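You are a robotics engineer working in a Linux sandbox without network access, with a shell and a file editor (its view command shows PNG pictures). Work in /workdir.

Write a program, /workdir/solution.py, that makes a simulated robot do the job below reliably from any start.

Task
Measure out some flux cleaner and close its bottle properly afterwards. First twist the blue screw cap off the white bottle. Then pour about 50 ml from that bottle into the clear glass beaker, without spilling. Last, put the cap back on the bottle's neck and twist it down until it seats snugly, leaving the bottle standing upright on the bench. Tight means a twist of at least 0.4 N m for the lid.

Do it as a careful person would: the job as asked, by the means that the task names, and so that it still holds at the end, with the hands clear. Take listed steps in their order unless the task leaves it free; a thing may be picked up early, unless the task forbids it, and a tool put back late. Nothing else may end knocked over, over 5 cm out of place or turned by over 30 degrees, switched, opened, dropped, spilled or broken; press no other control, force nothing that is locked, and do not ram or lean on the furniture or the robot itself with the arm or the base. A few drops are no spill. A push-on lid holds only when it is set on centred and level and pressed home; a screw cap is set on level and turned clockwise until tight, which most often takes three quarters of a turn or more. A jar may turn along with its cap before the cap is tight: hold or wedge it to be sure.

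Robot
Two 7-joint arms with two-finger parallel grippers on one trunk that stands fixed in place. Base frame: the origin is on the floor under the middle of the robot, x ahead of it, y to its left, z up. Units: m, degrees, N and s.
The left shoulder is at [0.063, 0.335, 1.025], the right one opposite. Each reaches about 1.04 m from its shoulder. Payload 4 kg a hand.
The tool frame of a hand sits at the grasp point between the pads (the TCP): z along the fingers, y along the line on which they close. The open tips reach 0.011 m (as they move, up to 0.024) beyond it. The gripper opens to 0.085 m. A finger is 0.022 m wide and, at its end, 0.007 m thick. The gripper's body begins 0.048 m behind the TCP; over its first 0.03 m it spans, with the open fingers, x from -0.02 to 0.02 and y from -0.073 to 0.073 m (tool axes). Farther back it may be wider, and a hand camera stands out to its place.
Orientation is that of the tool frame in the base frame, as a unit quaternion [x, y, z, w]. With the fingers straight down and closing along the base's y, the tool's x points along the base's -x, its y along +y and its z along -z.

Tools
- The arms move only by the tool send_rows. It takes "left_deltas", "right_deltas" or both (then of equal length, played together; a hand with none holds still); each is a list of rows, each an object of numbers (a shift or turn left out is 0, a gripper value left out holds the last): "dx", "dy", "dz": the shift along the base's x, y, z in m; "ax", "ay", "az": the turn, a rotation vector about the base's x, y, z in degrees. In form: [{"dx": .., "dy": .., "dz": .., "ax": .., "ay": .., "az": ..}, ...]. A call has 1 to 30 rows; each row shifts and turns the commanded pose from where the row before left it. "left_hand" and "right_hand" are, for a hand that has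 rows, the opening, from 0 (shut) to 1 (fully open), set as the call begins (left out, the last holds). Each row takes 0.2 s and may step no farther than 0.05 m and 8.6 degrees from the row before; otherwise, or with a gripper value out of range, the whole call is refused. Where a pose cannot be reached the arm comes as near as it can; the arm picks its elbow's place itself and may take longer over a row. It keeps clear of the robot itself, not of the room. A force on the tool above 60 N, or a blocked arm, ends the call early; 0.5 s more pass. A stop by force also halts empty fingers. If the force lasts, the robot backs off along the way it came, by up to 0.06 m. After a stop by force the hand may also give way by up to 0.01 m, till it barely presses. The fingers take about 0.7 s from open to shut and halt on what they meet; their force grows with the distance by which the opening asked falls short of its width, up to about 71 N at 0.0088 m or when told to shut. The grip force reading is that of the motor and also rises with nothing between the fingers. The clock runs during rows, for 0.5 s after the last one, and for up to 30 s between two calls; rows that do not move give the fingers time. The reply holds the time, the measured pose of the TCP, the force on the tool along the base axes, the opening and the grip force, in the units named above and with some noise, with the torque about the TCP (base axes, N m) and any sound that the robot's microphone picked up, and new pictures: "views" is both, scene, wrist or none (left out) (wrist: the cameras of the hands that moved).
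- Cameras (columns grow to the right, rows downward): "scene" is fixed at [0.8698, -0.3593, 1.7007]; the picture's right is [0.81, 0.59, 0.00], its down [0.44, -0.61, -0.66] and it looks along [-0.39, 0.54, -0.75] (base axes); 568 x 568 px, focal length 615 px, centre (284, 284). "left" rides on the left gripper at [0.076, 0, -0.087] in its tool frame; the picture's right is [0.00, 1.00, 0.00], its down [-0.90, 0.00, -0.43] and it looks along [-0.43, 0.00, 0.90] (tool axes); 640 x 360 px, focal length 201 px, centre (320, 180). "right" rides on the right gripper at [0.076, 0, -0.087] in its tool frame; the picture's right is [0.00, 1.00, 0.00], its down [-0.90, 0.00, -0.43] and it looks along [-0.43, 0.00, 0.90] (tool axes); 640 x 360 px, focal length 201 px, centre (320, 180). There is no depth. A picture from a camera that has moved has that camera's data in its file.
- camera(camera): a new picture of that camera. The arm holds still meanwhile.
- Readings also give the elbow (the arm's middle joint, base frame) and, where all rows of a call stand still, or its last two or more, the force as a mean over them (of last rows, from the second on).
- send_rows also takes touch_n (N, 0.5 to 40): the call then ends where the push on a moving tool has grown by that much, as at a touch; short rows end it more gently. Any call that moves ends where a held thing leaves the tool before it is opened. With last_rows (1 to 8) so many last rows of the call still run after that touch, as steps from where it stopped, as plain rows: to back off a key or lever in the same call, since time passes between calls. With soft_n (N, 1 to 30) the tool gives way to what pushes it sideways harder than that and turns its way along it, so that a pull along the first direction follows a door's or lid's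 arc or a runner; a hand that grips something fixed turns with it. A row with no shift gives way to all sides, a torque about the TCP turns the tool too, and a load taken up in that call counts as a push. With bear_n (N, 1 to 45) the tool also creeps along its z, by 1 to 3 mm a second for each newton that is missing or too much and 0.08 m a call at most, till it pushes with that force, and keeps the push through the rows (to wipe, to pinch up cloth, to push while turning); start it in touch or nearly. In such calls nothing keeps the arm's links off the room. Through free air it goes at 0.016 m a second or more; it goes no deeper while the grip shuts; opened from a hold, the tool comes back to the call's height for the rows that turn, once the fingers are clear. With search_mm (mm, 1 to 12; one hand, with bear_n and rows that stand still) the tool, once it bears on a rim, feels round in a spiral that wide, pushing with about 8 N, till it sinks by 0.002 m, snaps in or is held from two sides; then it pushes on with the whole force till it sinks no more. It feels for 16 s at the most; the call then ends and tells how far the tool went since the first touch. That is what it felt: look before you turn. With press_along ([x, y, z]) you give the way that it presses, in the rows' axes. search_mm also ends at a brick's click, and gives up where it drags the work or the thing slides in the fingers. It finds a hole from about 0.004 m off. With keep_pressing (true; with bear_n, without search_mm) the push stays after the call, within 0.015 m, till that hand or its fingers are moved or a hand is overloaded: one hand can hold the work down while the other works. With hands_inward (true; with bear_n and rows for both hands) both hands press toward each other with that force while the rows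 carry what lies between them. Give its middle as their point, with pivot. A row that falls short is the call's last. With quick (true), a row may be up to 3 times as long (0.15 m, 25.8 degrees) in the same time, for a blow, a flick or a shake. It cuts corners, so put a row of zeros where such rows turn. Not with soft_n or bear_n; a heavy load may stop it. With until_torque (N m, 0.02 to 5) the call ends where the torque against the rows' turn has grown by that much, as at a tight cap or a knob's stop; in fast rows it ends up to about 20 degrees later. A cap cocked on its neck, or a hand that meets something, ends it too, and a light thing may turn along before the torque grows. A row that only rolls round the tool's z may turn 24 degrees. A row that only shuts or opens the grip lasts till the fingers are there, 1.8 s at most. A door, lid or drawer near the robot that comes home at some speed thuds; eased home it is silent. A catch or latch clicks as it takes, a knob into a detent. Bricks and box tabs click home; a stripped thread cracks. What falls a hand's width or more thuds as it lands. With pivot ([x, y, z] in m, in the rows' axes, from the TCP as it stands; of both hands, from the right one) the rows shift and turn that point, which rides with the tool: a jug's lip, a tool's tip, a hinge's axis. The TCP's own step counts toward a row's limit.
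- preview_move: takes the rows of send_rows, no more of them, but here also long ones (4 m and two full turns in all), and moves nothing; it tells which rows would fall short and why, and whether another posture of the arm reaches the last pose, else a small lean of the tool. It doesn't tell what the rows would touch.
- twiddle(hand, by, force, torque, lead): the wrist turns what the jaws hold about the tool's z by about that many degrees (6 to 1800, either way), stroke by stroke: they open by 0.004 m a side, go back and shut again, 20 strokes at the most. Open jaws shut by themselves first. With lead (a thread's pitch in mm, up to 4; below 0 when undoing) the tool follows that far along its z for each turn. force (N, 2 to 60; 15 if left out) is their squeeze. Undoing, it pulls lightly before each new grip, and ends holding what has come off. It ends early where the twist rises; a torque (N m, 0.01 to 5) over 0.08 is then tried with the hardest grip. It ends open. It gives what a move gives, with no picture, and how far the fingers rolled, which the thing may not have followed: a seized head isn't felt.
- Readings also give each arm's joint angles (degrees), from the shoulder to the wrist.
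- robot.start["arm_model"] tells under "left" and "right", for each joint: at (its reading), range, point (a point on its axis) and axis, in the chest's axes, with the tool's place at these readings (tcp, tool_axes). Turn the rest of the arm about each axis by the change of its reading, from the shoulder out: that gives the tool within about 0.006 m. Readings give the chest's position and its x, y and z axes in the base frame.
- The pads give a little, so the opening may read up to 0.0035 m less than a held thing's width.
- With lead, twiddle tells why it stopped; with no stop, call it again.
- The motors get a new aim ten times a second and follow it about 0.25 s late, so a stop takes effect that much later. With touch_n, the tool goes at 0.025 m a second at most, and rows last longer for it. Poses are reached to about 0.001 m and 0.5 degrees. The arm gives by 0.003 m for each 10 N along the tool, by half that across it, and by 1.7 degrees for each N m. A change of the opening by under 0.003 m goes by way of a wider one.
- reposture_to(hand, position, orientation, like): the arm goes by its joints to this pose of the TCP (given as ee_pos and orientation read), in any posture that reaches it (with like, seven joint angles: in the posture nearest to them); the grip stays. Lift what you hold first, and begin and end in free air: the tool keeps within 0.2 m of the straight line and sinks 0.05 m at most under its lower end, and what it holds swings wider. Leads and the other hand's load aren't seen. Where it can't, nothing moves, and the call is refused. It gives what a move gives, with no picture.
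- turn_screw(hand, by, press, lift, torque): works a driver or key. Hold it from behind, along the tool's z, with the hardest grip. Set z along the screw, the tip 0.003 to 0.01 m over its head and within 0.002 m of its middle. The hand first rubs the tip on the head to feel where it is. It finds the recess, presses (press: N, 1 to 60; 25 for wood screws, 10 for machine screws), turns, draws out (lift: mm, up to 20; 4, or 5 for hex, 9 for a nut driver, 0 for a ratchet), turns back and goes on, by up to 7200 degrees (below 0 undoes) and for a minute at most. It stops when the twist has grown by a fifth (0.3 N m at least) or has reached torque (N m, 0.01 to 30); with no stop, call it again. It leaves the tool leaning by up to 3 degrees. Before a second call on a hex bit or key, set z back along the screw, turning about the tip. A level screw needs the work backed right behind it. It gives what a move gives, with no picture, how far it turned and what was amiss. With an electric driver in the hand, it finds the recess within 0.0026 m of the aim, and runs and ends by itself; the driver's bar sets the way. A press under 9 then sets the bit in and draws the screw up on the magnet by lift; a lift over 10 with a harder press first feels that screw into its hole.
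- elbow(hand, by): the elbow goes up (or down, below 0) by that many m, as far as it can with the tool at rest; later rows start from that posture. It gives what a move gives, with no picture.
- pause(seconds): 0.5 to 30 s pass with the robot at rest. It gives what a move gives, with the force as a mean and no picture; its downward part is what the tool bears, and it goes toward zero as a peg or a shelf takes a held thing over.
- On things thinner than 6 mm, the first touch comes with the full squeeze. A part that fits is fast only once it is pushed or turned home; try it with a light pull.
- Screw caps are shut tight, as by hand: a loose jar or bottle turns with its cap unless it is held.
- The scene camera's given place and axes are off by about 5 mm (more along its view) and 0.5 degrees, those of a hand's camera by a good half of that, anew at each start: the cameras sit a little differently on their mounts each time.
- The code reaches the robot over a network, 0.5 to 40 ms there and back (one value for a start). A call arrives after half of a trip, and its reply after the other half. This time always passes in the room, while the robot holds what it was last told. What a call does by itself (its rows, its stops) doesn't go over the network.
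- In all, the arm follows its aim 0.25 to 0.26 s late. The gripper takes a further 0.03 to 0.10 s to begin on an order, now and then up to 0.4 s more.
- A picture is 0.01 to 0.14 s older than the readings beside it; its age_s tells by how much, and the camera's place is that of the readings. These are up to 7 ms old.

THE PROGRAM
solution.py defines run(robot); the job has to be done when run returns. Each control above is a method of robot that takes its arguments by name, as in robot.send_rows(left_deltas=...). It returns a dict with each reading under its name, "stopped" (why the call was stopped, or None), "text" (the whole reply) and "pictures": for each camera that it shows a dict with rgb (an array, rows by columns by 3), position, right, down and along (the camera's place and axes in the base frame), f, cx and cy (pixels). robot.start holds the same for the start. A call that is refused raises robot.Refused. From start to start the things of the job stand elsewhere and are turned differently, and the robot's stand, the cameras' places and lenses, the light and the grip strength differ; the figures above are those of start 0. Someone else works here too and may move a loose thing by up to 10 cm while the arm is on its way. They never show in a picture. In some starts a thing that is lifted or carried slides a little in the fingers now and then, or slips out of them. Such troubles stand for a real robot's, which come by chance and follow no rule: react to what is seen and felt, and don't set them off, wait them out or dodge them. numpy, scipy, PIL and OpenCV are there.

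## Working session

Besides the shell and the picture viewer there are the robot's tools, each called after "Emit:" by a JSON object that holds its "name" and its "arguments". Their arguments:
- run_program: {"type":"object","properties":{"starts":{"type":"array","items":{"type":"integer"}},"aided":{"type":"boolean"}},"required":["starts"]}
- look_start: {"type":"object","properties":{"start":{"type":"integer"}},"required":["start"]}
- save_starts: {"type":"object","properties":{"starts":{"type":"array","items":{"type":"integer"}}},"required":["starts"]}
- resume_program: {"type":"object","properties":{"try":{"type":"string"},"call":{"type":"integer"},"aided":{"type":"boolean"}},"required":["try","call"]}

Start 0 reads:
time_s: 0.0
left_ee_pos: [0.3375, 0.166, 1.206]
left_orientation: [0.0, 1.0, 0.0, 0.0]
left_ft_force: [0.6, 0.4, 0.5]
left_ft_torque: [0.01, 0.03, -0.01]
left_finger_gap: 0.0854
left_gripper_force: 0.2
left_joint angles: [28.1, 2.3, -2.4, 74.8, 0.1, 102.9, 149.5]
left_elbow: [0.0795, 0.3247, 1.4454]
right_ee_pos: [0.3613, -0.1048, 1.206]
right_orientation: [0.0, 1.0, 0.0, 0.0]
right_ft_force: [0.6, 0.0, 0.4]
right_ft_torque: [0.02, 0.01, -0.02]
right_finger_gap: 0.0852
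right_gripper_force: 0.1
right_joint angles: [32.2, 9.9, -5.8, 66.1, 1.0, 104.0, 142.4]
right_elbow: [0.1243, -0.295, 1.4398]
chest position: [-0.0001, 0.0, 1.0248]
chest axes: [[1.0, 0.0, 0.0], [0.0, 1.0, 0.0], [0.0, 0.0, 1.0]]
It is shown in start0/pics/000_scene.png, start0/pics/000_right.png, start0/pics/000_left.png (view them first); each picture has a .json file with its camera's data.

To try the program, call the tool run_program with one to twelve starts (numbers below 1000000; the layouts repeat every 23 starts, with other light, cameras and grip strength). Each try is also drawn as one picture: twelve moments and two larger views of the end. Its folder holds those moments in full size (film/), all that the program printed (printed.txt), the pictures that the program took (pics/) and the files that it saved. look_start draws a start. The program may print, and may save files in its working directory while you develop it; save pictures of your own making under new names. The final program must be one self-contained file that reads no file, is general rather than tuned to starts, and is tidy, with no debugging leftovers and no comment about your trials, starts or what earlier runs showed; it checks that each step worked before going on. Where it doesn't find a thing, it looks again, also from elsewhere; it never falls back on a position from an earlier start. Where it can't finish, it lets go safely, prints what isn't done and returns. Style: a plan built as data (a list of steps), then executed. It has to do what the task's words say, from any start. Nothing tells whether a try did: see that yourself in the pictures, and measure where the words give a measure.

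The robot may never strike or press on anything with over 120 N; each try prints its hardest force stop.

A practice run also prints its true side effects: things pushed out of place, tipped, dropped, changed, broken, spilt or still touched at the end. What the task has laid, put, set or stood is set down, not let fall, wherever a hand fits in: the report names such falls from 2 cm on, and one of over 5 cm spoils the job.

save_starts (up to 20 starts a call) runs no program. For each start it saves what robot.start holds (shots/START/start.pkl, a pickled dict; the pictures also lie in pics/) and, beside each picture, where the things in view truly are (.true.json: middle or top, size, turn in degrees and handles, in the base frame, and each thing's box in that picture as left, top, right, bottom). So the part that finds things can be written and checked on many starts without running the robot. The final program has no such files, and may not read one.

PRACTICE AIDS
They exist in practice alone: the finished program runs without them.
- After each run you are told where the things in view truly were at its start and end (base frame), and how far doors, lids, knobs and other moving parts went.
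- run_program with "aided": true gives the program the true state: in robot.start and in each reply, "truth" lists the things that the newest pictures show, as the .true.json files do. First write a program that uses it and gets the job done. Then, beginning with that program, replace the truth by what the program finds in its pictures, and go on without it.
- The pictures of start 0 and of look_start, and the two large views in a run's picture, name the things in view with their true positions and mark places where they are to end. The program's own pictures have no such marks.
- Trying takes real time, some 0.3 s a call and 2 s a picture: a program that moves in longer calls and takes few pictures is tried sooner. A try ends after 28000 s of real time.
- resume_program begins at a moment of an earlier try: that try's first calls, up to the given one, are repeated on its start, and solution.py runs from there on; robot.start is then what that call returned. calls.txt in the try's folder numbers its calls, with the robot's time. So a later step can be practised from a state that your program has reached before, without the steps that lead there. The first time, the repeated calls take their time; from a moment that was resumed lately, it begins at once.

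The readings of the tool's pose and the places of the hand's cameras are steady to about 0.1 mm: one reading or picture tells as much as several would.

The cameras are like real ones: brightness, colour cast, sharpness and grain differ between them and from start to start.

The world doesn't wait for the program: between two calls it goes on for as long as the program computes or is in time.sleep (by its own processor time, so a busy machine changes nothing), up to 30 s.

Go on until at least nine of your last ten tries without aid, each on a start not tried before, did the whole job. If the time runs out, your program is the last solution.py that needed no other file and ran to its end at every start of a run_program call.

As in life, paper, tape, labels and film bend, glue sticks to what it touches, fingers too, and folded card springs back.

```bash
cd /workdir; ls -laR . | head -50; cat start0/pics/*.json; python3 --version; nproc; free -g
```

```text
.:
total 16
drwxr-xr-x  4 agent agent 4096 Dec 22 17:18 .
drwxr-xr-x 22 root  root  4096 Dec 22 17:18 ..
drwxr-xr-x  2 agent agent 4096 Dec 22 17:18 pics
drwxr-xr-x  3 agent agent 4096 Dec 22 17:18 start0

./pics:
total 8
drwxr-xr-x 2 agent agent 4096 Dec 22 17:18 .
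drwxr-xr-x 4 agent agent 4096 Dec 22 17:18 ..

./start0:
total 12
drwxr-xr-x 3 agent agent 4096 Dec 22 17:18 .
drwxr-xr-x 4 agent agent 4096 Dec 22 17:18 ..
drwxr-xr-x 2 agent agent 4096 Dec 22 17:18 pics

./start0/pics:
total 912
drwxr-xr-x 2 agent agent   4096 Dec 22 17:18 .
drwxr-xr-x 3 agent agent   4096 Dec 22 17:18 ..
-rw-r--r-- 1 agent agent    197 Jan  1  1970 000_left.json
-rw-r--r-- 1 agent agent 254768 Jan  1  1970 000_left.png
-rw-r--r-- 1 agent agent    193 Jan  1  1970 000_right.json
-rw-r--r-- 1 agent agent 250173 Jan  1  1970 000_right.png
-rw-r--r-- 1 agent agent    198 Jan  1  1970 000_scene.json
-rw-r--r-- 1 agent agent 397376 Jan  1  1970 000_scene.png
{"position": [0.2618, 0.1661, 1.2932], "right": [-0.0001, 1.0, -0.0003], "down": [0.9024, 0.0002, 0.4309], "along": [0.4309, -0.0002, -0.9024], "f": 201.0, "cx": 320.0, "cy": 180.0, "age_s": 0.051}{"position": [0.286, -0.1039, 1.2938], "right": [0.0001, 1.0, -0.0002], "down": [0.9022, 0.0, 0.4313], "along": [0.4313, -0.0002, -0.9022], "f": 201.0, "cx": 320.0, "cy": 180.0, "age_s": 0.032}{"position": [0.8698, -0.3593, 1.7007], "right": [0.8091, 0.5877, 0.0], "down": [0.4399, -0.6056, -0.6631], "along": [-0.3897, 0.5365, -0.7486], "f": 614.7, "cx": 284.0, "cy": 284.0, "age_s": 0.056}Python 3.13.15
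2
               total        used        free      shared  buff/cache   available
Mem:               3           0           3           0           0           3
Swap:              0           0           0
```

View /workdir/start0/pics/000_scene.png

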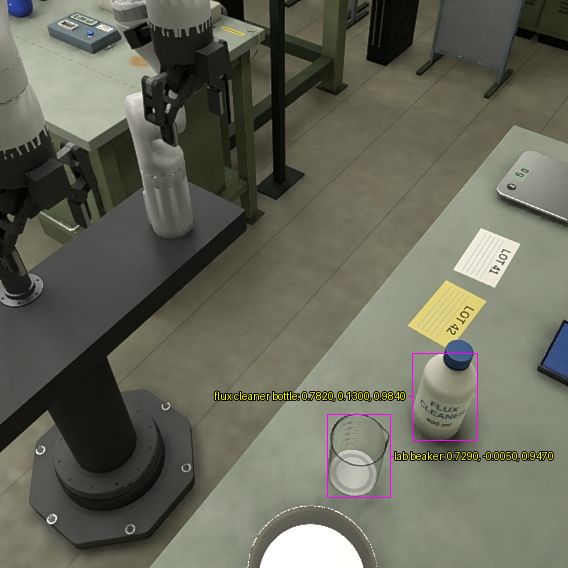

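View /workdir/start0/pics/000_right.png

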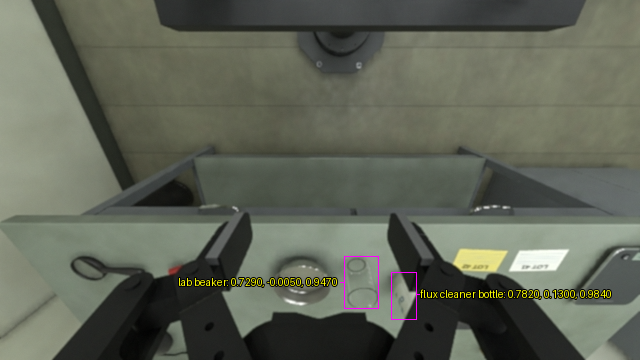

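View /workdir/start0/pics/000_left.png

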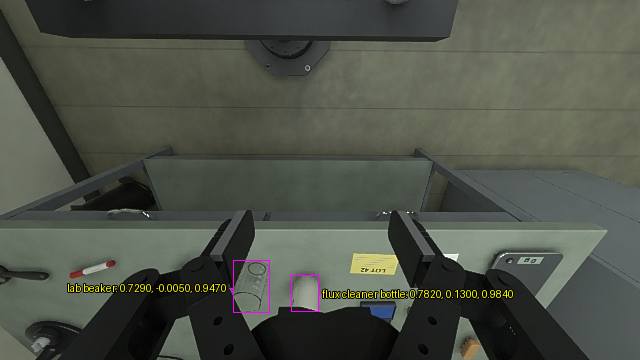

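Emit:
{"name": "save_starts", "arguments": {"starts": [0,1,2,3,4,5,6,7,8,9,10,11,12,13,14,15,16,17,18,19]}}

```text
shots/0: start.pkl, pics/000_scene.true.json, pics/000_right.true.json, pics/000_left.true.json
shots/1: start.pkl, pics/000_scene.true.json, pics/000_right.true.json, pics/000_left.true.json
shots/2: start.pkl, pics/000_scene.true.json, pics/000_right.true.json, pics/000_left.true.json
shots/3: start.pkl, pics/000_scene.true.json, pics/000_right.true.json, pics/000_left.true.json
shots/4: start.pkl, pics/000_scene.true.json, pics/000_right.true.json, pics/000_left.true.json
shots/5: start.pkl, pics/000_scene.true.json, pics/000_right.true.json, pics/000_left.true.json
shots/6: start.pkl, pics/000_scene.true.json, pics/000_right.true.json, pics/000_left.true.json
shots/7: start.pkl, pics/000_scene.true.json, pics/000_right.true.json, pics/000_left.true.json
shots/8: start.pkl, pics/000_scene.true.json, pics/000_right.true.json, pics/000_left.true.json
shots/9: start.pkl, pics/000_scene.true.json, pics/000_right.true.json, pics/000_left.true.json
shots/10: start.pkl, pics/000_scene.true.json, pics/000_right.true.json, pics/000_left.true.json
shots/11: start.pkl, pics/000_scene.true.json, pics/000_right.true.json, pics/000_left.true.json
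shots/12: start.pkl, pics/000_scene.true.json, pics/000_right.true.json, pics/000_left.true.json
shots/13: start.pkl, pics/000_scene.true.json, pics/000_right.true.json, pics/000_left.true.json
shots/14: start.pkl, pics/000_scene.true.json, pics/000_right.true.json, pics/000_left.true.json
shots/15: start.pkl, pics/000_scene.true.json, pics/000_right.true.json, pics/000_left.true.json
shots/16: start.pkl, pics/000_scene.true.json, pics/000_right.true.json, pics/000_left.true.json
shots/17: start.pkl, pics/000_scene.true.json, pics/000_right.true.json, pics/000_left.true.json
shots/18: start.pkl, pics/000_scene.true.json, pics/000_right.true.json, pics/000_left.true.json
shots/19: start.pkl, pics/000_scene.true.json, pics/000_right.true.json, pics/000_left.true.json
```

Emit:
{"name": "save_starts", "arguments": {"starts": [20,21,22,23,24,25,26,27,28,29,30,31,32,33,34,35,36,37,38,39]}}

```text
shots/20: start.pkl, pics/000_scene.true.json, pics/000_right.true.json, pics/000_left.true.json
shots/21: start.pkl, pics/000_scene.true.json, pics/000_right.true.json, pics/000_left.true.json
shots/22: start.pkl, pics/000_scene.true.json, pics/000_right.true.json, pics/000_left.true.json
shots/23: start.pkl, pics/000_scene.true.json, pics/000_right.true.json, pics/000_left.true.json
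shots/24: start.pkl, pics/000_scene.true.json, pics/000_right.true.json, pics/000_left.true.json
shots/25: start.pkl, pics/000_scene.true.json, pics/000_right.true.json, pics/000_left.true.json
shots/26: start.pkl, pics/000_scene.true.json, pics/000_right.true.json, pics/000_left.true.json
shots/27: start.pkl, pics/000_scene.true.json, pics/000_right.true.json, pics/000_left.true.json
shots/28: start.pkl, pics/000_scene.true.json, pics/000_right.true.json, pics/000_left.true.json
shots/29: start.pkl, pics/000_scene.true.json, pics/000_right.true.json, pics/000_left.true.json
shots/30: start.pkl, pics/000_scene.true.json, pics/000_right.true.json, pics/000_left.true.json
shots/31: start.pkl, pics/000_scene.true.json, pics/000_right.true.json, pics/000_left.true.json
shots/32: start.pkl, pics/000_scene.true.json, pics/000_right.true.json, pics/000_left.true.json
shots/33: start.pkl, pics/000_scene.true.json, pics/000_right.true.json, pics/000_left.true.json
shots/34: start.pkl, pics/000_scene.true.json, pics/000_right.true.json, pics/000_left.true.json
shots/35: start.pkl, pics/000_scene.true.json, pics/000_right.true.json, pics/000_left.true.json
shots/36: start.pkl, pics/000_scene.true.json, pics/000_right.true.json, pics/000_left.true.json
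shots/37: start.pkl, pics/000_scene.true.json, pics/000_right.true.json, pics/000_left.true.json
shots/38: start.pkl, pics/000_scene.true.json, pics/000_right.true.json, pics/000_left.true.json
shots/39: start.pkl, pics/000_scene.true.json, pics/000_right.true.json, pics/000_left.true.json
```

```bash
cd /workdir; cat shots/0/pics/*.true.json; echo; python3 -c "
import pickle
s=pickle.load(open('shots/0/start.pkl','rb'))
for k,v in s.items():
    if k=='pictures':
        for c,p in v.items(): print(c,{a:(b.shape if hasattr(b,'shape') and b.ndim>1 else b) for a,b in p.items()})
    else: print(k,':',v)
"; pip list 2>/dev/null
```

```text
{"time_s": 0.0, "things": [{"name": "flux cleaner bottle", "centre": [0.782, 0.13, 0.984], "size": [0.068, 0.068, 0.168], "yaw": 20.0, "tilt": 0, "foot_top_z": [0.9, 1.068], "box": [291, 275, 318, 311]}, {"name": "lab beaker", "centre": [0.729, -0.005, 0.947], "size": [0.075, 0.071, 0.095], "yaw": -136.0, "tilt": 0, "foot_top_z": [0.9, 0.995], "box": [233, 260, 269, 312]}]}{"time_s": 0.0, "things": [{"name": "flux cleaner bottle", "centre": [0.782, 0.13, 0.984], "size": [0.068, 0.068, 0.168], "yaw": 20.0, "tilt": 0, "foot_top_z": [0.9, 1.068], "box": [391, 272, 416, 319]}, {"name": "lab beaker", "centre": [0.729, -0.005, 0.947], "size": [0.075, 0.071, 0.095], "yaw": -136.0, "tilt": 0, "foot_top_z": [0.9, 0.995], "box": [344, 256, 378, 308]}]}{"time_s": 0.0, "things": [{"name": "flux cleaner bottle", "centre": [0.782, 0.13, 0.984], "size": [0.068, 0.068, 0.168], "yaw": 20.0, "tilt": 0, "foot_top_z": [0.9, 1.068], "box": [412, 353, 477, 440]}, {"name": "lab beaker", "centre": [0.729, -0.005, 0.947], "size": [0.075, 0.071, 0.095], "yaw": -136.0, "tilt": 0, "foot_top_z": [0.9, 0.995], "box": [327, 414, 390, 497]}]}
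stopped : None
text : time_s: 0.0
left_ee_pos: [0.3375, 0.166, 1.206]
left_orientation: [0.0, 1.0, 0.0, 0.0]
left_ft_force: [0.6, 0.4, 0.5]
left_ft_torque: [0.01, 0.03, -0.01]
left_finger_gap: 0.0854
left_gripper_force: 0.2
left_joint angles: [28.1, 2.3, -2.4, 74.8, 0.1, 102.9, 149.5]
left_elbow: [0.0795, 0.3247, 1.4454]
right_ee_pos: [0.3613, -0.1048, 1.206]
right_orientation: [0.0, 1.0, 0.0, 0.0]
right_ft_force: [0.6, 0.0, 0.4]
right_ft_torque: [0.02, 0.01, -0.02]
right_finger_gap: 0.0852
right_gripper_force: 0.1
right_joint angles: [32.2, 9.9, -5.8, 66.1, 1.0, 104.0, 142.4]
right_elbow: [0.1243, -0.295, 1.4398]
chest position: [-0.0001, 0.0, 1.0248]
chest axes: [[1.0, 0.0, 0.0], [0.0, 1.0, 0.0], [0.0, 0.0, 1.0]]
time_s : 0.0
left_ee_pos : [0.3375, 0.166, 1.206]
left_orientation : [0.0, 1.0, 0.0, 0.0]
left_ft_force : [0.6, 0.4, 0.5]
left_ft_torque : [0.01, 0.03, -0.01]
left_finger_gap : 0.0854
left_gripper_force : 0.2
left_joint angles : [28.1, 2.3, -2.4, 74.8, 0.1, 102.9, 149.5]
left_elbow : [0.0795, 0.3247, 1.4454]
right_ee_pos : [0.3613, -0.1048, 1.206]
right_orientation : [0.0, 1.0, 0.0, 0.0]
right_ft_force : [0.6, 0.0, 0.4]
right_ft_torque : [0.02, 0.01, -0.02]
right_finger_gap : 0.0852
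right_gripper_force : 0.1
right_joint angles : [32.2, 9.9, -5.8, 66.1, 1.0, 104.0, 142.4]
right_elbow : [0.1243, -0.295, 1.4398]
chest position : [-0.0001, 0.0, 1.0248]
chest axes : [[1.0, 0.0, 0.0], [0.0, 1.0, 0.0], [0.0, 0.0, 1.0]]
scene {'position': array([ 0.8698, -0.3593,  1.7007]), 'right': array([0.8091, 0.5877, 0.    ]), 'down': array([ 0.4399, -0.6056, -0.6631]), 'along': array([-0.3897,  0.5365, -0.7486]), 'f': 614.7, 'cx': 284.0, 'cy': 284.0, 'age_s': 0.056, 'rgb': (568, 568, 3)}
right {'position': array([ 0.286 , -0.1039,  1.2938]), 'right': array([ 1.e-04,  1.e+00, -2.e-04]), 'down': array([0.9022, 0.    , 0.4313]), 'along': array([ 4.313e-01, -2.000e-04, -9.022e-01]), 'f': 201.0, 'cx': 320.0, 'cy': 180.0, 'age_s': 0.032, 'rgb': (360, 640, 3)}
left {'position': array([0.2618, 0.1661, 1.2932]), 'right': array([-1.e-04,  1.e+00, -3.e-04]), 'down': array([9.024e-01, 2.000e-04, 4.309e-01]), 'along': array([ 4.309e-01, -2.000e-04, -9.024e-01]), 'f': 201.0, 'cx': 320.0, 'cy': 180.0, 'age_s': 0.051, 'rgb': (360, 640, 3)}
arm_model : {'left': {'at': [28.06, 2.26, -2.43, 74.83, 0.09, 102.91, 149.53], 'range': [[-175.0, 175.0], [-126.0, 126.0], [-175.0, 175.0], [2.0, 145.0], [-175.0, 175.0], [-117.0, 117.0], [-175.0, 175.0]], 'point': [[0.06, 0.33, -0.1284], [0.0625, 0.3347, 0.0], [0.0728, 0.3365, 0.2102], [0.0769, 0.3271, 0.4204], [0.2488, 0.2186, 0.467], [0.3377, 0.1661, 0.4907], [0.3376, 0.1659, 0.3232]], 'axis': [[0.0, 0.0, -1.0], [0.4703, 0.8825, 0.0], [0.0348, -0.0185, 0.9992], [0.5073, 0.8618, -0.0017], [0.8402, -0.4942, 0.2234], [0.507, 0.862, -0.0001], [0.0, -0.0001, -1.0]], 'slides': [False, False, False, False, False, False, False], 'tcp': [0.3376, 0.1659, 0.1812], 'tool_axes': [[-1.0, -0.0001, 0.0], [-0.0001, 1.0, -0.0001], [0.0, -0.0001, -1.0]]}, 'right':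 {'at': [32.16, 9.93, -5.78, 66.12, 1.02, 103.99, 142.39], 'range': [[-175.0, 175.0], [-126.0, 126.0], [-175.0, 175.0], [2.0, 145.0], [-175.0, 175.0], [-117.0, 117.0], [-175.0, 175.0]], 'point': [[0.06, -0.33, -0.1284], [0.0629, -0.3346, 0.0], [0.097, -0.3206, 0.2072], [0.1237, -0.2963, 0.4146], [0.2801, -0.1679, 0.4651], [0.3614, -0.105, 0.4907], [0.3613, -0.1048, 0.3233]], 'axis': [[0.0, 0.0, 1.0], [-0.5323, 0.8465, 0.0], [-0.1459, -0.0918, -0.985], [-0.6136, 0.7895, 0.0174], [-0.7687, -0.5921, -0.242], [-0.6102, 0.7922, 0.0], [-0.0001, -0.0001, 1.0]], 'slides': [False, False, False, False, False, False, False], 'tcp': [0.3613, -0.1048, 0.1812], 'tool_axes': [[-1.0, 0.0001, -0.0001], [0.0001, 1.0, 0.0001], [0.0001, 0.0001, -1.0]]}}
```

```bash
cd /workdir; mkdir -p dev; python3 -c "
import pickle,numpy as np,cv2
for b in range(4):
    ims=[]
    for i in range(b*6,b*6+6):
        s=pickle.load(open(f'shots/{i}/start.pkl','rb'))
        im=s['pictures']['scene']['rgb'].copy()
        im=cv2.resize(im,(568,568))
        cv2.putText(im,str(i),(5,25),0,1,(255,0,0),2)
        ims.append(im)
    m=np.vstack([np.hstack(ims[:3]),np.hstack(ims[3:])])
    cv2.imwrite(f'dev/m{b}.png',m[...,::-1])
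"
```

```text
(no output)
```

View /workdir/dev/m0.png

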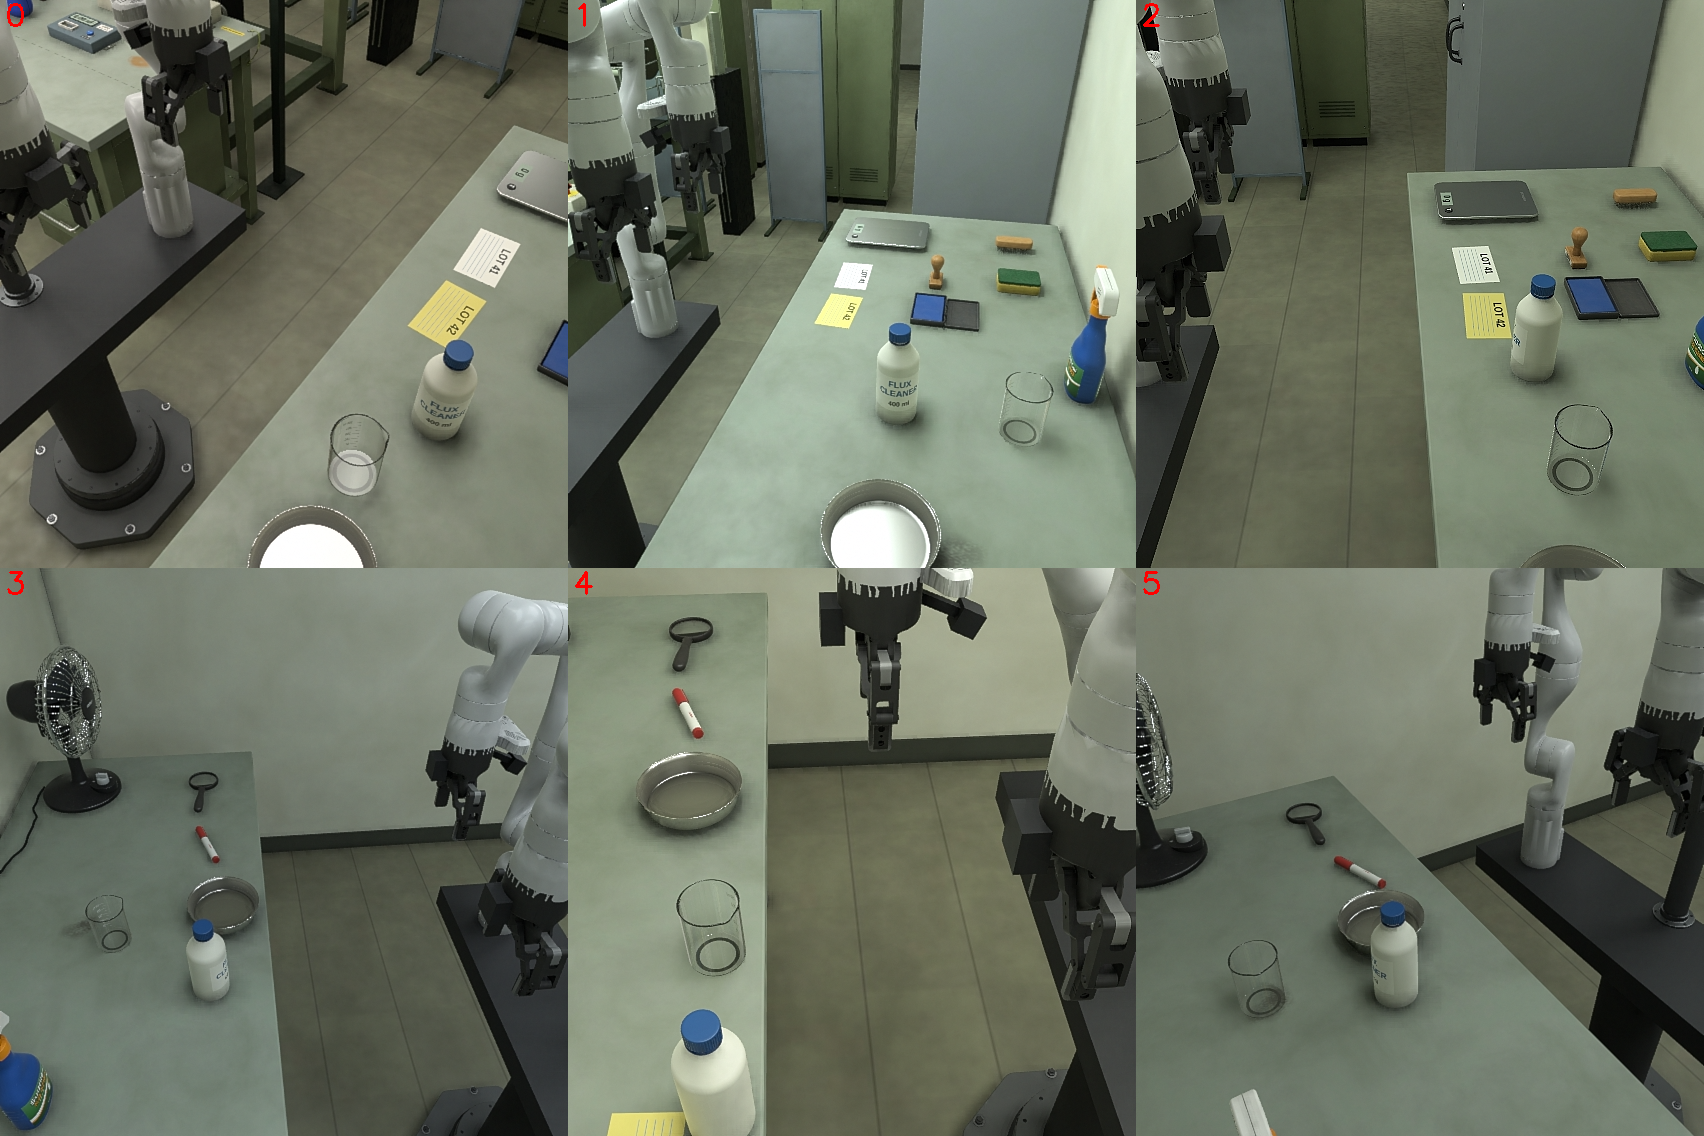

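View /workdir/dev/m1.png

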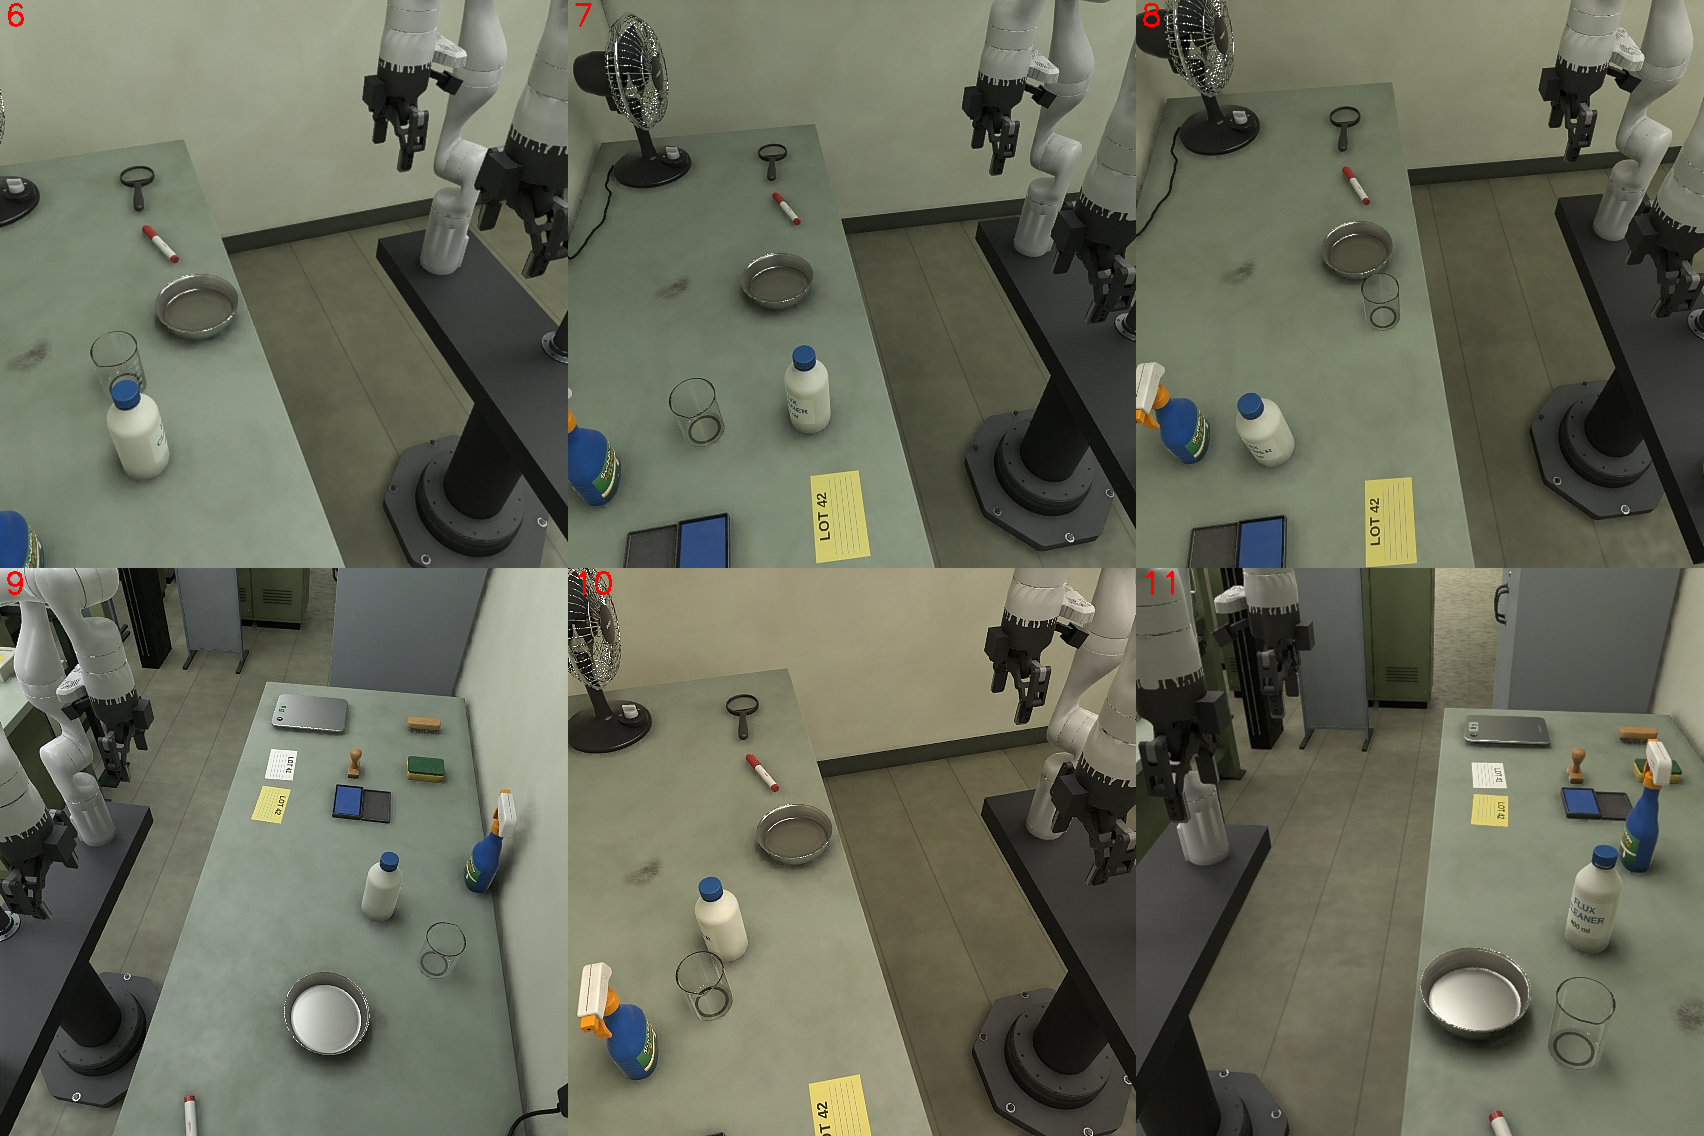

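```bash
cd /workdir; python3 -c "
import pickle,json,numpy as np
for i in range(40):
    s=pickle.load(open(f'shots/{i}/start.pkl','rb'))
    th={}
    vis=[]
    for c in ['scene','left','right']:
        t=json.load(open(f'shots/{i}/pics/000_{c}.true.json'))['things']
        vis.append(len(t))
        for x in t: th[x['name']]=x
    print(i,vis,[(k[:6],v['centre'],v['size'],v['yaw'],v['foot_top_z']) for k,v in th.items()], s['pictures']['scene']['position'], s['pictures']['scene']['f'],s['chest position'], s['left_ee_pos'],s['right_ee_pos'])
"; python3 -c "
import numpy,scipy,cv2,PIL; print(numpy.__version__,scipy.__version__,cv2.__version__,PIL.__version__)"; python3 -c "import torch" ; python3 -c "import sklearn"; python3 -c "import matplotlib"; which gcc g++ cc
```

```text
0 [2, 2, 2] [('flux c', [0.782, 0.13, 0.984], [0.068, 0.068, 0.168], 20.0, [0.9, 1.068]), ('lab be', [0.729, -0.005, 0.947], [0.075, 0.071, 0.095], -136.0, [0.9, 0.995])] [ 0.8698 -0.3593  1.7007] 614.7 [-0.0001, 0.0, 1.0248] [0.3375, 0.166, 1.206] [0.3613, -0.1048, 1.206]
1 [4, 4, 4] [('flux c', [0.724, -0.019, 0.984], [0.068, 0.068, 0.168], 13.0, [0.9, 1.068]), ('lab be', [0.928, -0.022, 0.947], [0.075, 0.071, 0.095], -125.0, [0.9, 0.995]), ('lot ca', [0.56, 0.27, 0.9], [0.127, 0.076, 0.0], -93.0, [0.9, 0.9]), ('lid', [0.724, -0.019, 1.063], [0.034, 0.034, 0.016], 13.0, [1.055, 1.071])] [ 0.7868 -0.6833  1.5364] 530.0 [0.0, -0.0001, 1.0248] [0.3565, 0.1193, 1.2059] [0.3555, -0.1225, 1.2062]
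2 [2, 2, 2] [('flux c', [0.763, 0.131, 0.984], [0.068, 0.068, 0.168], -114.0, [0.9, 1.068]), ('lab be', [0.779, -0.07, 0.947], [0.075, 0.071, 0.095], -132.0, [0.9, 0.995])] [ 0.5472 -0.5797  1.5826] 620.3 [0.0, 0.0001, 1.025] [0.3165, 0.2033, 1.206] [0.3548, -0.1254, 1.206]
3 [2, 2, 2] [('flux c', [0.757, -0.09, 0.984], [0.068, 0.068, 0.168], -96.0, [0.9, 1.068]), ('lab be', [0.954, -0.223, 0.947], [0.075, 0.071, 0.095], 36.0, [0.9, 0.995])] [0.6772 0.4989 1.7379] 526.7 [-0.0001, -0.0001, 1.0248] [0.3582, 0.1157, 1.2059] [0.3328, -0.1753, 1.206]
4 [4, 4, 4] [('flux c', [0.632, 0.268, 0.984], [0.068, 0.068, 0.168], -3.0, [0.9, 1.068]), ('lab be', [0.646, 0.058, 0.947], [0.075, 0.071, 0.095], -52.0, [0.9, 0.995]), ('lid', [0.632, 0.268, 1.063], [0.034, 0.034, 0.016], -3.0, [1.055, 1.071]), ('steel ', [0.696, -0.22, 0.921], [0.15, 0.146, 0.042], -90.0, [0.9, 0.942])] [0.5301 0.634  1.6399] 760.7 [-0.0001, 0.0, 1.0247] [0.3515, 0.2967, 1.2061] [0.4595, 0.0049, 1.2053]
5 [5, 5, 5] [('flux c', [0.651, 0.014, 0.984], [0.068, 0.068, 0.168], 74.0, [0.9, 1.068]), ('lab be', [0.837, -0.073, 0.947], [0.075, 0.071, 0.095], -96.0, [0.9, 0.995]), ('lid', [0.651, 0.014, 1.063], [0.034, 0.034, 0.016], 74.0, [1.055, 1.071]), ('marker', [0.57, -0.3, 0.909], [0.135, 0.02, 0.018], -70.0, [0.9, 0.918]), ('steel ', [0.61, -0.118, 0.921], [0.15, 0.146, 0.042], -90.0, [0.9, 0.942])] [0.9099 0.5551 1.5692] 561.2 [-0.0002, 0.0, 1.0249] [0.3434, 0.1533, 1.2058] [0.3289, -0.1827, 1.2059]
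6 [3, 3, 3] [('flux c', [0.814, 0.093, 0.984], [0.068, 0.068, 0.168], -80.0, [0.9, 1.068]), ('lab be', [0.831, -0.052, 0.947], [0.075, 0.071, 0.095], -133.0, [0.9, 0.995]), ('steel ', [0.683, -0.17, 0.921], [0.15, 0.146, 0.042], -90.0, [0.9, 0.942])] [0.7526 0.5625 1.6567] 555.9 [0.0001, -0.0001, 1.0248] [0.3437, 0.1528, 1.2423] [0.3478, -0.1437, 1.2062]
7 [3, 3, 3] [('flux c', [0.731, 0.2, 0.984], [0.068, 0.068, 0.168], 114.0, [0.9, 1.068]), ('lab be', [0.909, 0.193, 0.947], [0.075, 0.071, 0.095], -92.0, [0.9, 0.995]), ('lid', [0.731, 0.2, 1.063], [0.034, 0.034, 0.016], 114.0, [1.055, 1.071])] [0.7447 0.6881 1.677 ] 521.3 [0.0, -0.0, 1.0249] [0.3744, 0.2671, 1.2057] [0.369, -0.0738, 1.206]
8 [2, 2, 2] [('flux c', [0.892, 0.23, 0.984], [0.068, 0.068, 0.168], 142.0, [0.9, 1.068]), ('lab be', [0.687, -0.012, 0.947], [0.075, 0.071, 0.095], -38.0, [0.9, 0.995])] [0.6903 0.5959 1.7823] 534.3 [-0.0001, 0.0001, 1.0249] [0.3252, 0.189, 1.2058] [0.3607, -0.1069, 1.2288]
9 [4, 4, 4] [('flux c', [0.84, 0.088, 0.984], [0.068, 0.068, 0.168], 135.0, [0.9, 1.068]), ('lab be', [0.957, -0.022, 0.947], [0.075, 0.071, 0.095], -124.0, [0.9, 0.995]), ('lot ca', [0.56, 0.37, 0.9], [0.127, 0.076, 0.0], -93.0, [0.9, 0.9]), ('marker', [0.57, -0.4, 0.909], [0.135, 0.02, 0.018], -70.0, [0.9, 0.918])] [ 0.7407 -0.5198  1.7777] 486.0 [0.0, 0.0001, 1.0248] [0.3506, 0.1362, 1.2062] [0.3428, -0.1553, 1.2059]
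10 [2, 2, 2] [('flux c', [0.837, -0.059, 0.984], [0.068, 0.068, 0.168], 87.0, [0.9, 1.068]), ('lab be', [0.873, 0.041, 0.947], [0.075, 0.071, 0.095], -87.0, [0.9, 0.995])] [0.7492 0.4925 1.7248] 557.0 [-0.0002, -0.0001, 1.0248] [0.3602, 0.108, 1.2062] [0.3249, -0.1895, 1.231]
11 [2, 2, 2] [('flux c', [0.852, -0.071, 0.984], [0.068, 0.068, 0.168], -42.0, [0.9, 1.068]), ('lab be', [0.804, -0.281, 0.947], [0.075, 0.071, 0.095], 106.0, [0.9, 0.995])] [ 0.6375 -0.7819  1.5546] 595.4 [-0.0, -0.0001, 1.0251] [0.3555, 0.123, 1.206] [0.3272, -0.1858, 1.2061]
12 [3, 3, 3] [('flux c', [0.701, 0.189, 0.984], [0.068, 0.068, 0.168], 29.0, [0.9, 1.068]), ('lab be', [0.843, 0.031, 0.947], [0.075, 0.071, 0.095], -68.0, [0.9, 0.995]), ('lid', [0.701, 0.189, 1.063], [0.034, 0.034, 0.016], 29.0, [1.055, 1.071])] [1.0285 0.5648 1.6261] 574.5 [0.0001, -0.0, 1.0248] [0.3552, 0.2922, 1.2059] [0.3702, -0.0673, 1.2062]
13 [2, 2, 2] [('flux c', [0.781, 0.057, 0.984], [0.068, 0.068, 0.168], -114.0, [0.9, 1.068]), ('lab be', [0.951, -0.126, 0.947], [0.075, 0.071, 0.095], 151.0, [0.9, 0.995])] [ 0.8266 -0.6347  1.654 ] 493.0 [-0.0001, 0.0001, 1.0249] [0.33, 0.1807, 1.206] [0.3412, -0.158, 1.2062]
14 [2, 2, 2] [('flux c', [0.772, 0.113, 0.984], [0.068, 0.068, 0.168], 98.0, [0.9, 1.068]), ('lab be', [0.928, 0.052, 0.947], [0.075, 0.071, 0.095], 89.0, [0.9, 0.995])] [ 1.0396 -0.8106  1.796 ] 780.3 [-0.0, -0.0001, 1.0248] [0.3299, 0.1808, 1.2061] [0.3689, -0.0737, 1.206]
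15 [3, 3, 3] [('flux c', [0.645, 0.147, 0.984], [0.068, 0.068, 0.168], 61.0, [0.9, 1.068]), ('lab be', [0.801, 0.002, 0.947], [0.075, 0.071, 0.095], 154.0, [0.9, 0.995]), ('lid', [0.645, 0.147, 1.063], [0.034, 0.034, 0.016], 61.0, [1.055, 1.071])] [0.6862 0.4987 1.7459] 582.4 [0.0, 0.0001, 1.0247] [0.3322, 0.1762, 1.2061] [0.3703, -0.0662, 1.2061]
16 [2, 2, 2] [('flux c', [0.985, 0.02, 0.984], [0.068, 0.068, 0.168], 170.0, [0.9, 1.068]), ('lab be', [0.842, 0.113, 0.947], [0.075, 0.071, 0.095], -80.0, [0.9, 0.995])] [ 1.1505 -0.048   1.8148] 562.3 [0.0, 0.0, 1.0248] [0.3485, 0.1413, 1.2354] [0.358, -0.1151, 1.2059]
17 [2, 2, 2] [('flux c', [0.812, 0.227, 0.984], [0.068, 0.068, 0.168], 55.0, [0.9, 1.068]), ('lab be', [0.681, 0.06, 0.947], [0.075, 0.071, 0.095], 143.0, [0.9, 0.995])] [ 0.9626 -0.3396  1.6891] 573.0 [0.0, 0.0001, 1.0249] [0.3126, 0.209, 1.206] [0.363, -0.0988, 1.206]
18 [2, 2, 2] [('flux c', [0.814, 0.11, 0.984], [0.068, 0.068, 0.168], 36.0, [0.9, 1.068]), ('lab be', [0.78, -0.06, 0.947], [0.075, 0.071, 0.095], 37.0, [0.9, 0.995])] [ 0.5887 -0.4756  1.7135] 608.7 [-0.0, 0.0001, 1.0245] [0.3312, 0.1783, 1.2062] [0.3549, -0.1246, 1.2394]
19 [2, 2, 2] [('flux c', [0.861, 0.185, 0.984], [0.068, 0.068, 0.168], -31.0, [0.9, 1.068]), ('lab be', [0.827, -0.118, 0.947], [0.075, 0.071, 0.095], 62.0, [0.9, 0.995])] [ 0.9872 -0.276   1.7978] 614.8 [-0.0001, 0.0, 1.0247] [0.3127, 0.2089, 1.206] [0.3687, -0.0741, 1.2059]
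20 [2, 2, 2] [('flux c', [0.853, 0.337, 0.984], [0.068, 0.068, 0.168], -118.0, [0.9, 1.068]), ('lab be', [0.7, -0.028, 0.947], [0.075, 0.071, 0.095], -15.0, [0.9, 0.995])] [ 0.788  -0.4429  1.6905] 623.7 [-0.0001, -0.0001, 1.0246] [0.3526, 0.2952, 1.2309] [0.4585, -0.0371, 1.206]
21 [2, 2, 2] [('flux c', [0.801, 0.114, 0.984], [0.068, 0.068, 0.168], -132.0, [0.9, 1.068]), ('lab be', [0.801, -0.088, 0.947], [0.075, 0.071, 0.095], 17.0, [0.9, 0.995])] [1.0394 0.4961 1.5156] 620.9 [-0.0, -0.0, 1.0248] [0.3441, 0.1525, 1.2061] [0.3661, -0.0865, 1.2061]
22 [3, 3, 3] [('flux c', [0.641, 0.014, 0.984], [0.068, 0.068, 0.168], -3.0, [0.9, 1.068]), ('lab be', [0.659, 0.189, 0.947], [0.075, 0.071, 0.095], 31.0, [0.9, 0.995]), ('lid', [0.641, 0.014, 1.063], [0.034, 0.034, 0.016], -3.0, [1.055, 1.071])] [0.4947 0.6882 1.5526] 756.1 [0.0, 0.0, 1.0249] [0.3208, 0.1967, 1.2059] [0.3477, -0.1438, 1.2289]
23 [2, 2, 2] [('flux c', [0.782, 0.13, 0.984], [0.068, 0.068, 0.168], 20.0, [0.9, 1.068]), ('lab be', [0.729, -0.005, 0.947], [0.075, 0.071, 0.095], -136.0, [0.9, 0.995])] [0.7257 0.5444 1.6623] 627.1 [0.0001, -0.0, 1.0249] [0.3409, 0.1594, 1.2059] [0.3667, -0.0837, 1.206]
24 [4, 4, 4] [('flux c', [0.724, -0.019, 0.984], [0.068, 0.068, 0.168], 13.0, [0.9, 1.068]), ('lab be', [0.928, -0.022, 0.947], [0.075, 0.071, 0.095], -125.0, [0.9, 0.995]), ('lot ca', [0.56, 0.27, 0.9], [0.127, 0.076, 0.0], -93.0, [0.9, 0.9]), ('lid', [0.724, -0.019, 1.063], [0.034, 0.034, 0.016], 13.0, [1.055, 1.071])] [ 0.5839 -0.7434  1.5373] 535.4 [-0.0, -0.0, 1.0247] [0.361, 0.1057, 1.2061] [0.3305, -0.1796, 1.2059]
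25 [2, 2, 2] [('flux c', [0.763, 0.131, 0.984], [0.068, 0.068, 0.168], -114.0, [0.9, 1.068]), ('lab be', [0.779, -0.07, 0.947], [0.075, 0.071, 0.095], -132.0, [0.9, 0.995])] [0.8263 0.4826 1.6782] 572.7 [0.0001, -0.0001, 1.0249] [0.3333, 0.1743, 1.2058] [0.3548, -0.1244, 1.2059]
26 [2, 2, 2] [('flux c', [0.757, -0.09, 0.984], [0.068, 0.068, 0.168], -96.0, [0.9, 1.068]), ('lab be', [0.954, -0.223, 0.947], [0.075, 0.071, 0.095], 36.0, [0.9, 0.995])] [0.8432 0.4995 1.7078] 493.6 [-0.0002, 0.0001, 1.0248] [0.3594, 0.1116, 1.2058] [0.3338, -0.1739, 1.2059]
27 [3, 3, 3] [('flux c', [0.632, 0.268, 0.984], [0.068, 0.068, 0.168], -3.0, [0.9, 1.068]), ('lab be', [0.646, 0.058, 0.947], [0.075, 0.071, 0.095], -52.0, [0.9, 0.995]), ('lid', [0.632, 0.268, 1.063], [0.034, 0.034, 0.016], -3.0, [1.055, 1.071])] [ 0.7986 -0.2063  1.684 ] 691.3 [-0.0001, 0.0, 1.0247] [0.3482, 0.3005, 1.206] [0.3749, -0.0305, 1.2365]
28 [5, 5, 5] [('flux c', [0.651, 0.014, 0.984], [0.068, 0.068, 0.168], 74.0, [0.9, 1.068]), ('lab be', [0.837, -0.073, 0.947], [0.075, 0.071, 0.095], -96.0, [0.9, 0.995]), ('lid', [0.651, 0.014, 1.063], [0.034, 0.034, 0.016], 74.0, [1.055, 1.071]), ('steel ', [0.61, -0.118, 0.921], [0.15, 0.146, 0.042], -90.0, [0.9, 0.942]), ('marker', [0.57, -0.3, 0.909], [0.135, 0.02, 0.018], -70.0, [0.9, 0.918])] [0.5423 0.4711 1.7417] 619.8 [0.0001, -0.0001, 1.0248] [0.3462, 0.1474, 1.2058] [0.3509, -0.1353, 1.206]
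29 [3, 3, 3] [('flux c', [0.814, 0.093, 0.984], [0.068, 0.068, 0.168], -80.0, [0.9, 1.068]), ('lab be', [0.831, -0.052, 0.947], [0.075, 0.071, 0.095], -133.0, [0.9, 0.995]), ('steel ', [0.683, -0.17, 0.921], [0.15, 0.146, 0.042], -90.0, [0.9, 0.942])] [ 0.6747 -0.5716  1.6532] 555.9 [-0.0, 0.0001, 1.0248] [0.3262, 0.1879, 1.206] [0.3424, -0.1559, 1.2061]
30 [3, 3, 3] [('flux c', [0.731, 0.2, 0.984], [0.068, 0.068, 0.168], 114.0, [0.9, 1.068]), ('lab be', [0.909, 0.193, 0.947], [0.075, 0.071, 0.095], -92.0, [0.9, 0.995]), ('lid', [0.731, 0.2, 1.063], [0.034, 0.034, 0.016], 114.0, [1.055, 1.071])] [ 0.6692 -0.5295  1.7016] 581.4 [-0.0, -0.0, 1.0247] [0.3143, 0.2067, 1.2061] [0.3675, -0.0793, 1.2281]
31 [2, 2, 2] [('flux c', [0.892, 0.23, 0.984], [0.068, 0.068, 0.168], 142.0, [0.9, 1.068]), ('lab be', [0.687, -0.012, 0.947], [0.075, 0.071, 0.095], -38.0, [0.9, 0.995])] [1.0151 0.6098 1.6519] 613.7 [0.0002, 0.0002, 1.0248] [0.3096, 0.2139, 1.2057] [0.3696, -0.0696, 1.206]
32 [3, 3, 3] [('flux c', [0.84, 0.088, 0.984], [0.068, 0.068, 0.168], 135.0, [0.9, 1.068]), ('lab be', [0.957, -0.022, 0.947], [0.075, 0.071, 0.095], -124.0, [0.9, 0.995]), ('lot ca', [0.56, 0.37, 0.9], [0.127, 0.076, 0.0], -93.0, [0.9, 0.9])] [0.8688 0.5023 1.7703] 500.9 [-0.0, -0.0001, 1.0247] [0.3445, 0.1508, 1.2059] [0.3601, -0.1087, 1.2367]
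33 [2, 2, 2] [('flux c', [0.837, -0.059, 0.984], [0.068, 0.068, 0.168], 87.0, [0.9, 1.068]), ('lab be', [0.873, 0.041, 0.947], [0.075, 0.071, 0.095], -87.0, [0.9, 0.995])] [ 0.0451 -0.7871  1.7061] 780.3 [0.0001, 0.0001, 1.0249] [0.3504, 0.1368, 1.2059] [0.3479, -0.1428, 1.2062]
34 [2, 2, 2] [('flux c', [0.852, -0.071, 0.984], [0.068, 0.068, 0.168], -42.0, [0.9, 1.068]), ('lab be', [0.804, -0.281, 0.947], [0.075, 0.071, 0.095], 106.0, [0.9, 0.995])] [ 0.8052 -0.6247  1.7057] 562.4 [0.0, -0.0001, 1.0249] [0.364, 0.0956, 1.2385] [0.3155, -0.2045, 1.2358]
35 [3, 3, 3] [('flux c', [0.701, 0.189, 0.984], [0.068, 0.068, 0.168], 29.0, [0.9, 1.068]), ('lab be', [0.843, 0.031, 0.947], [0.075, 0.071, 0.095], -68.0, [0.9, 0.995]), ('lid', [0.701, 0.189, 1.063], [0.034, 0.034, 0.016], 29.0, [1.055, 1.071])] [0.8622 0.6508 1.6457] 526.3 [0.0, -0.0001, 1.0247] [0.2908, 0.2385, 1.2522] [0.3728, -0.0501, 1.206]
36 [2, 2, 2] [('flux c', [0.781, 0.057, 0.984], [0.068, 0.068, 0.168], -114.0, [0.9, 1.068]), ('lab be', [0.951, -0.126, 0.947], [0.075, 0.071, 0.095], 151.0, [0.9, 0.995])] [0.9805 0.6313 1.5573] 508.3 [-0.0001, 0.0, 1.0248] [0.3411, 0.1585, 1.2059] [0.3469, -0.1447, 1.2328]
37 [2, 2, 2] [('flux c', [0.772, 0.113, 0.984], [0.068, 0.068, 0.168], 98.0, [0.9, 1.068]), ('lab be', [0.928, 0.052, 0.947], [0.075, 0.071, 0.095], 89.0, [0.9, 0.995])] [0.626  0.554  1.7856] 486.5 [-0.0001, -0.0001, 1.0249] [0.3158, 0.2042, 1.2301] [0.3576, -0.1169, 1.229]
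38 [3, 3, 3] [('flux c', [0.645, 0.147, 0.984], [0.068, 0.068, 0.168], 61.0, [0.9, 1.068]), ('lab be', [0.801, 0.002, 0.947], [0.075, 0.071, 0.095], 154.0, [0.9, 0.995]), ('lid', [0.645, 0.147, 1.063], [0.034, 0.034, 0.016], 61.0, [1.055, 1.071])] [ 1.0914 -0.3733  1.5032] 769.1 [-0.0, 0.0, 1.0247] [0.3356, 0.17, 1.2061] [0.3646, -0.0931, 1.2062]
39 [2, 2, 2] [('flux c', [0.985, 0.02, 0.984], [0.068, 0.068, 0.168], 170.0, [0.9, 1.068]), ('lab be', [0.842, 0.113, 0.947], [0.075, 0.071, 0.095], -80.0, [0.9, 0.995])] [ 0.9594 -0.5864  1.6116] 515.3 [0.0, 0.0001, 1.0247] [0.3229, 0.1932, 1.2061] [0.3604, -0.1077, 1.206]
2.3.5 1.16.1 4.12.0 12.3.0Traceback (most recent call last):
  File "<string>", line 1, in <module>
    import torch
ModuleNotFoundError: No module named 'torch'
Traceback (most recent call last):
  File "<string>", line 1, in <module>
    import sklearn
ModuleNotFoundError: No module named 'sklearn'
Traceback (most recent call last):
  File "<string>", line 1, in <module>
    import matplotlib
ModuleNotFoundError: No module named 'matplotlib'
which: no gcc in (/usr/local/sbin:/usr/local/bin:/usr/sbin:/usr/bin:/sbin:/bin)
which: no g++ in (/usr/local/sbin:/usr/local/bin:/usr/sbin:/usr/bin:/sbin:/bin)
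which: no cc in (/usr/local/sbin:/usr/local/bin:/usr/sbin:/usr/bin:/sbin:/bin)
```

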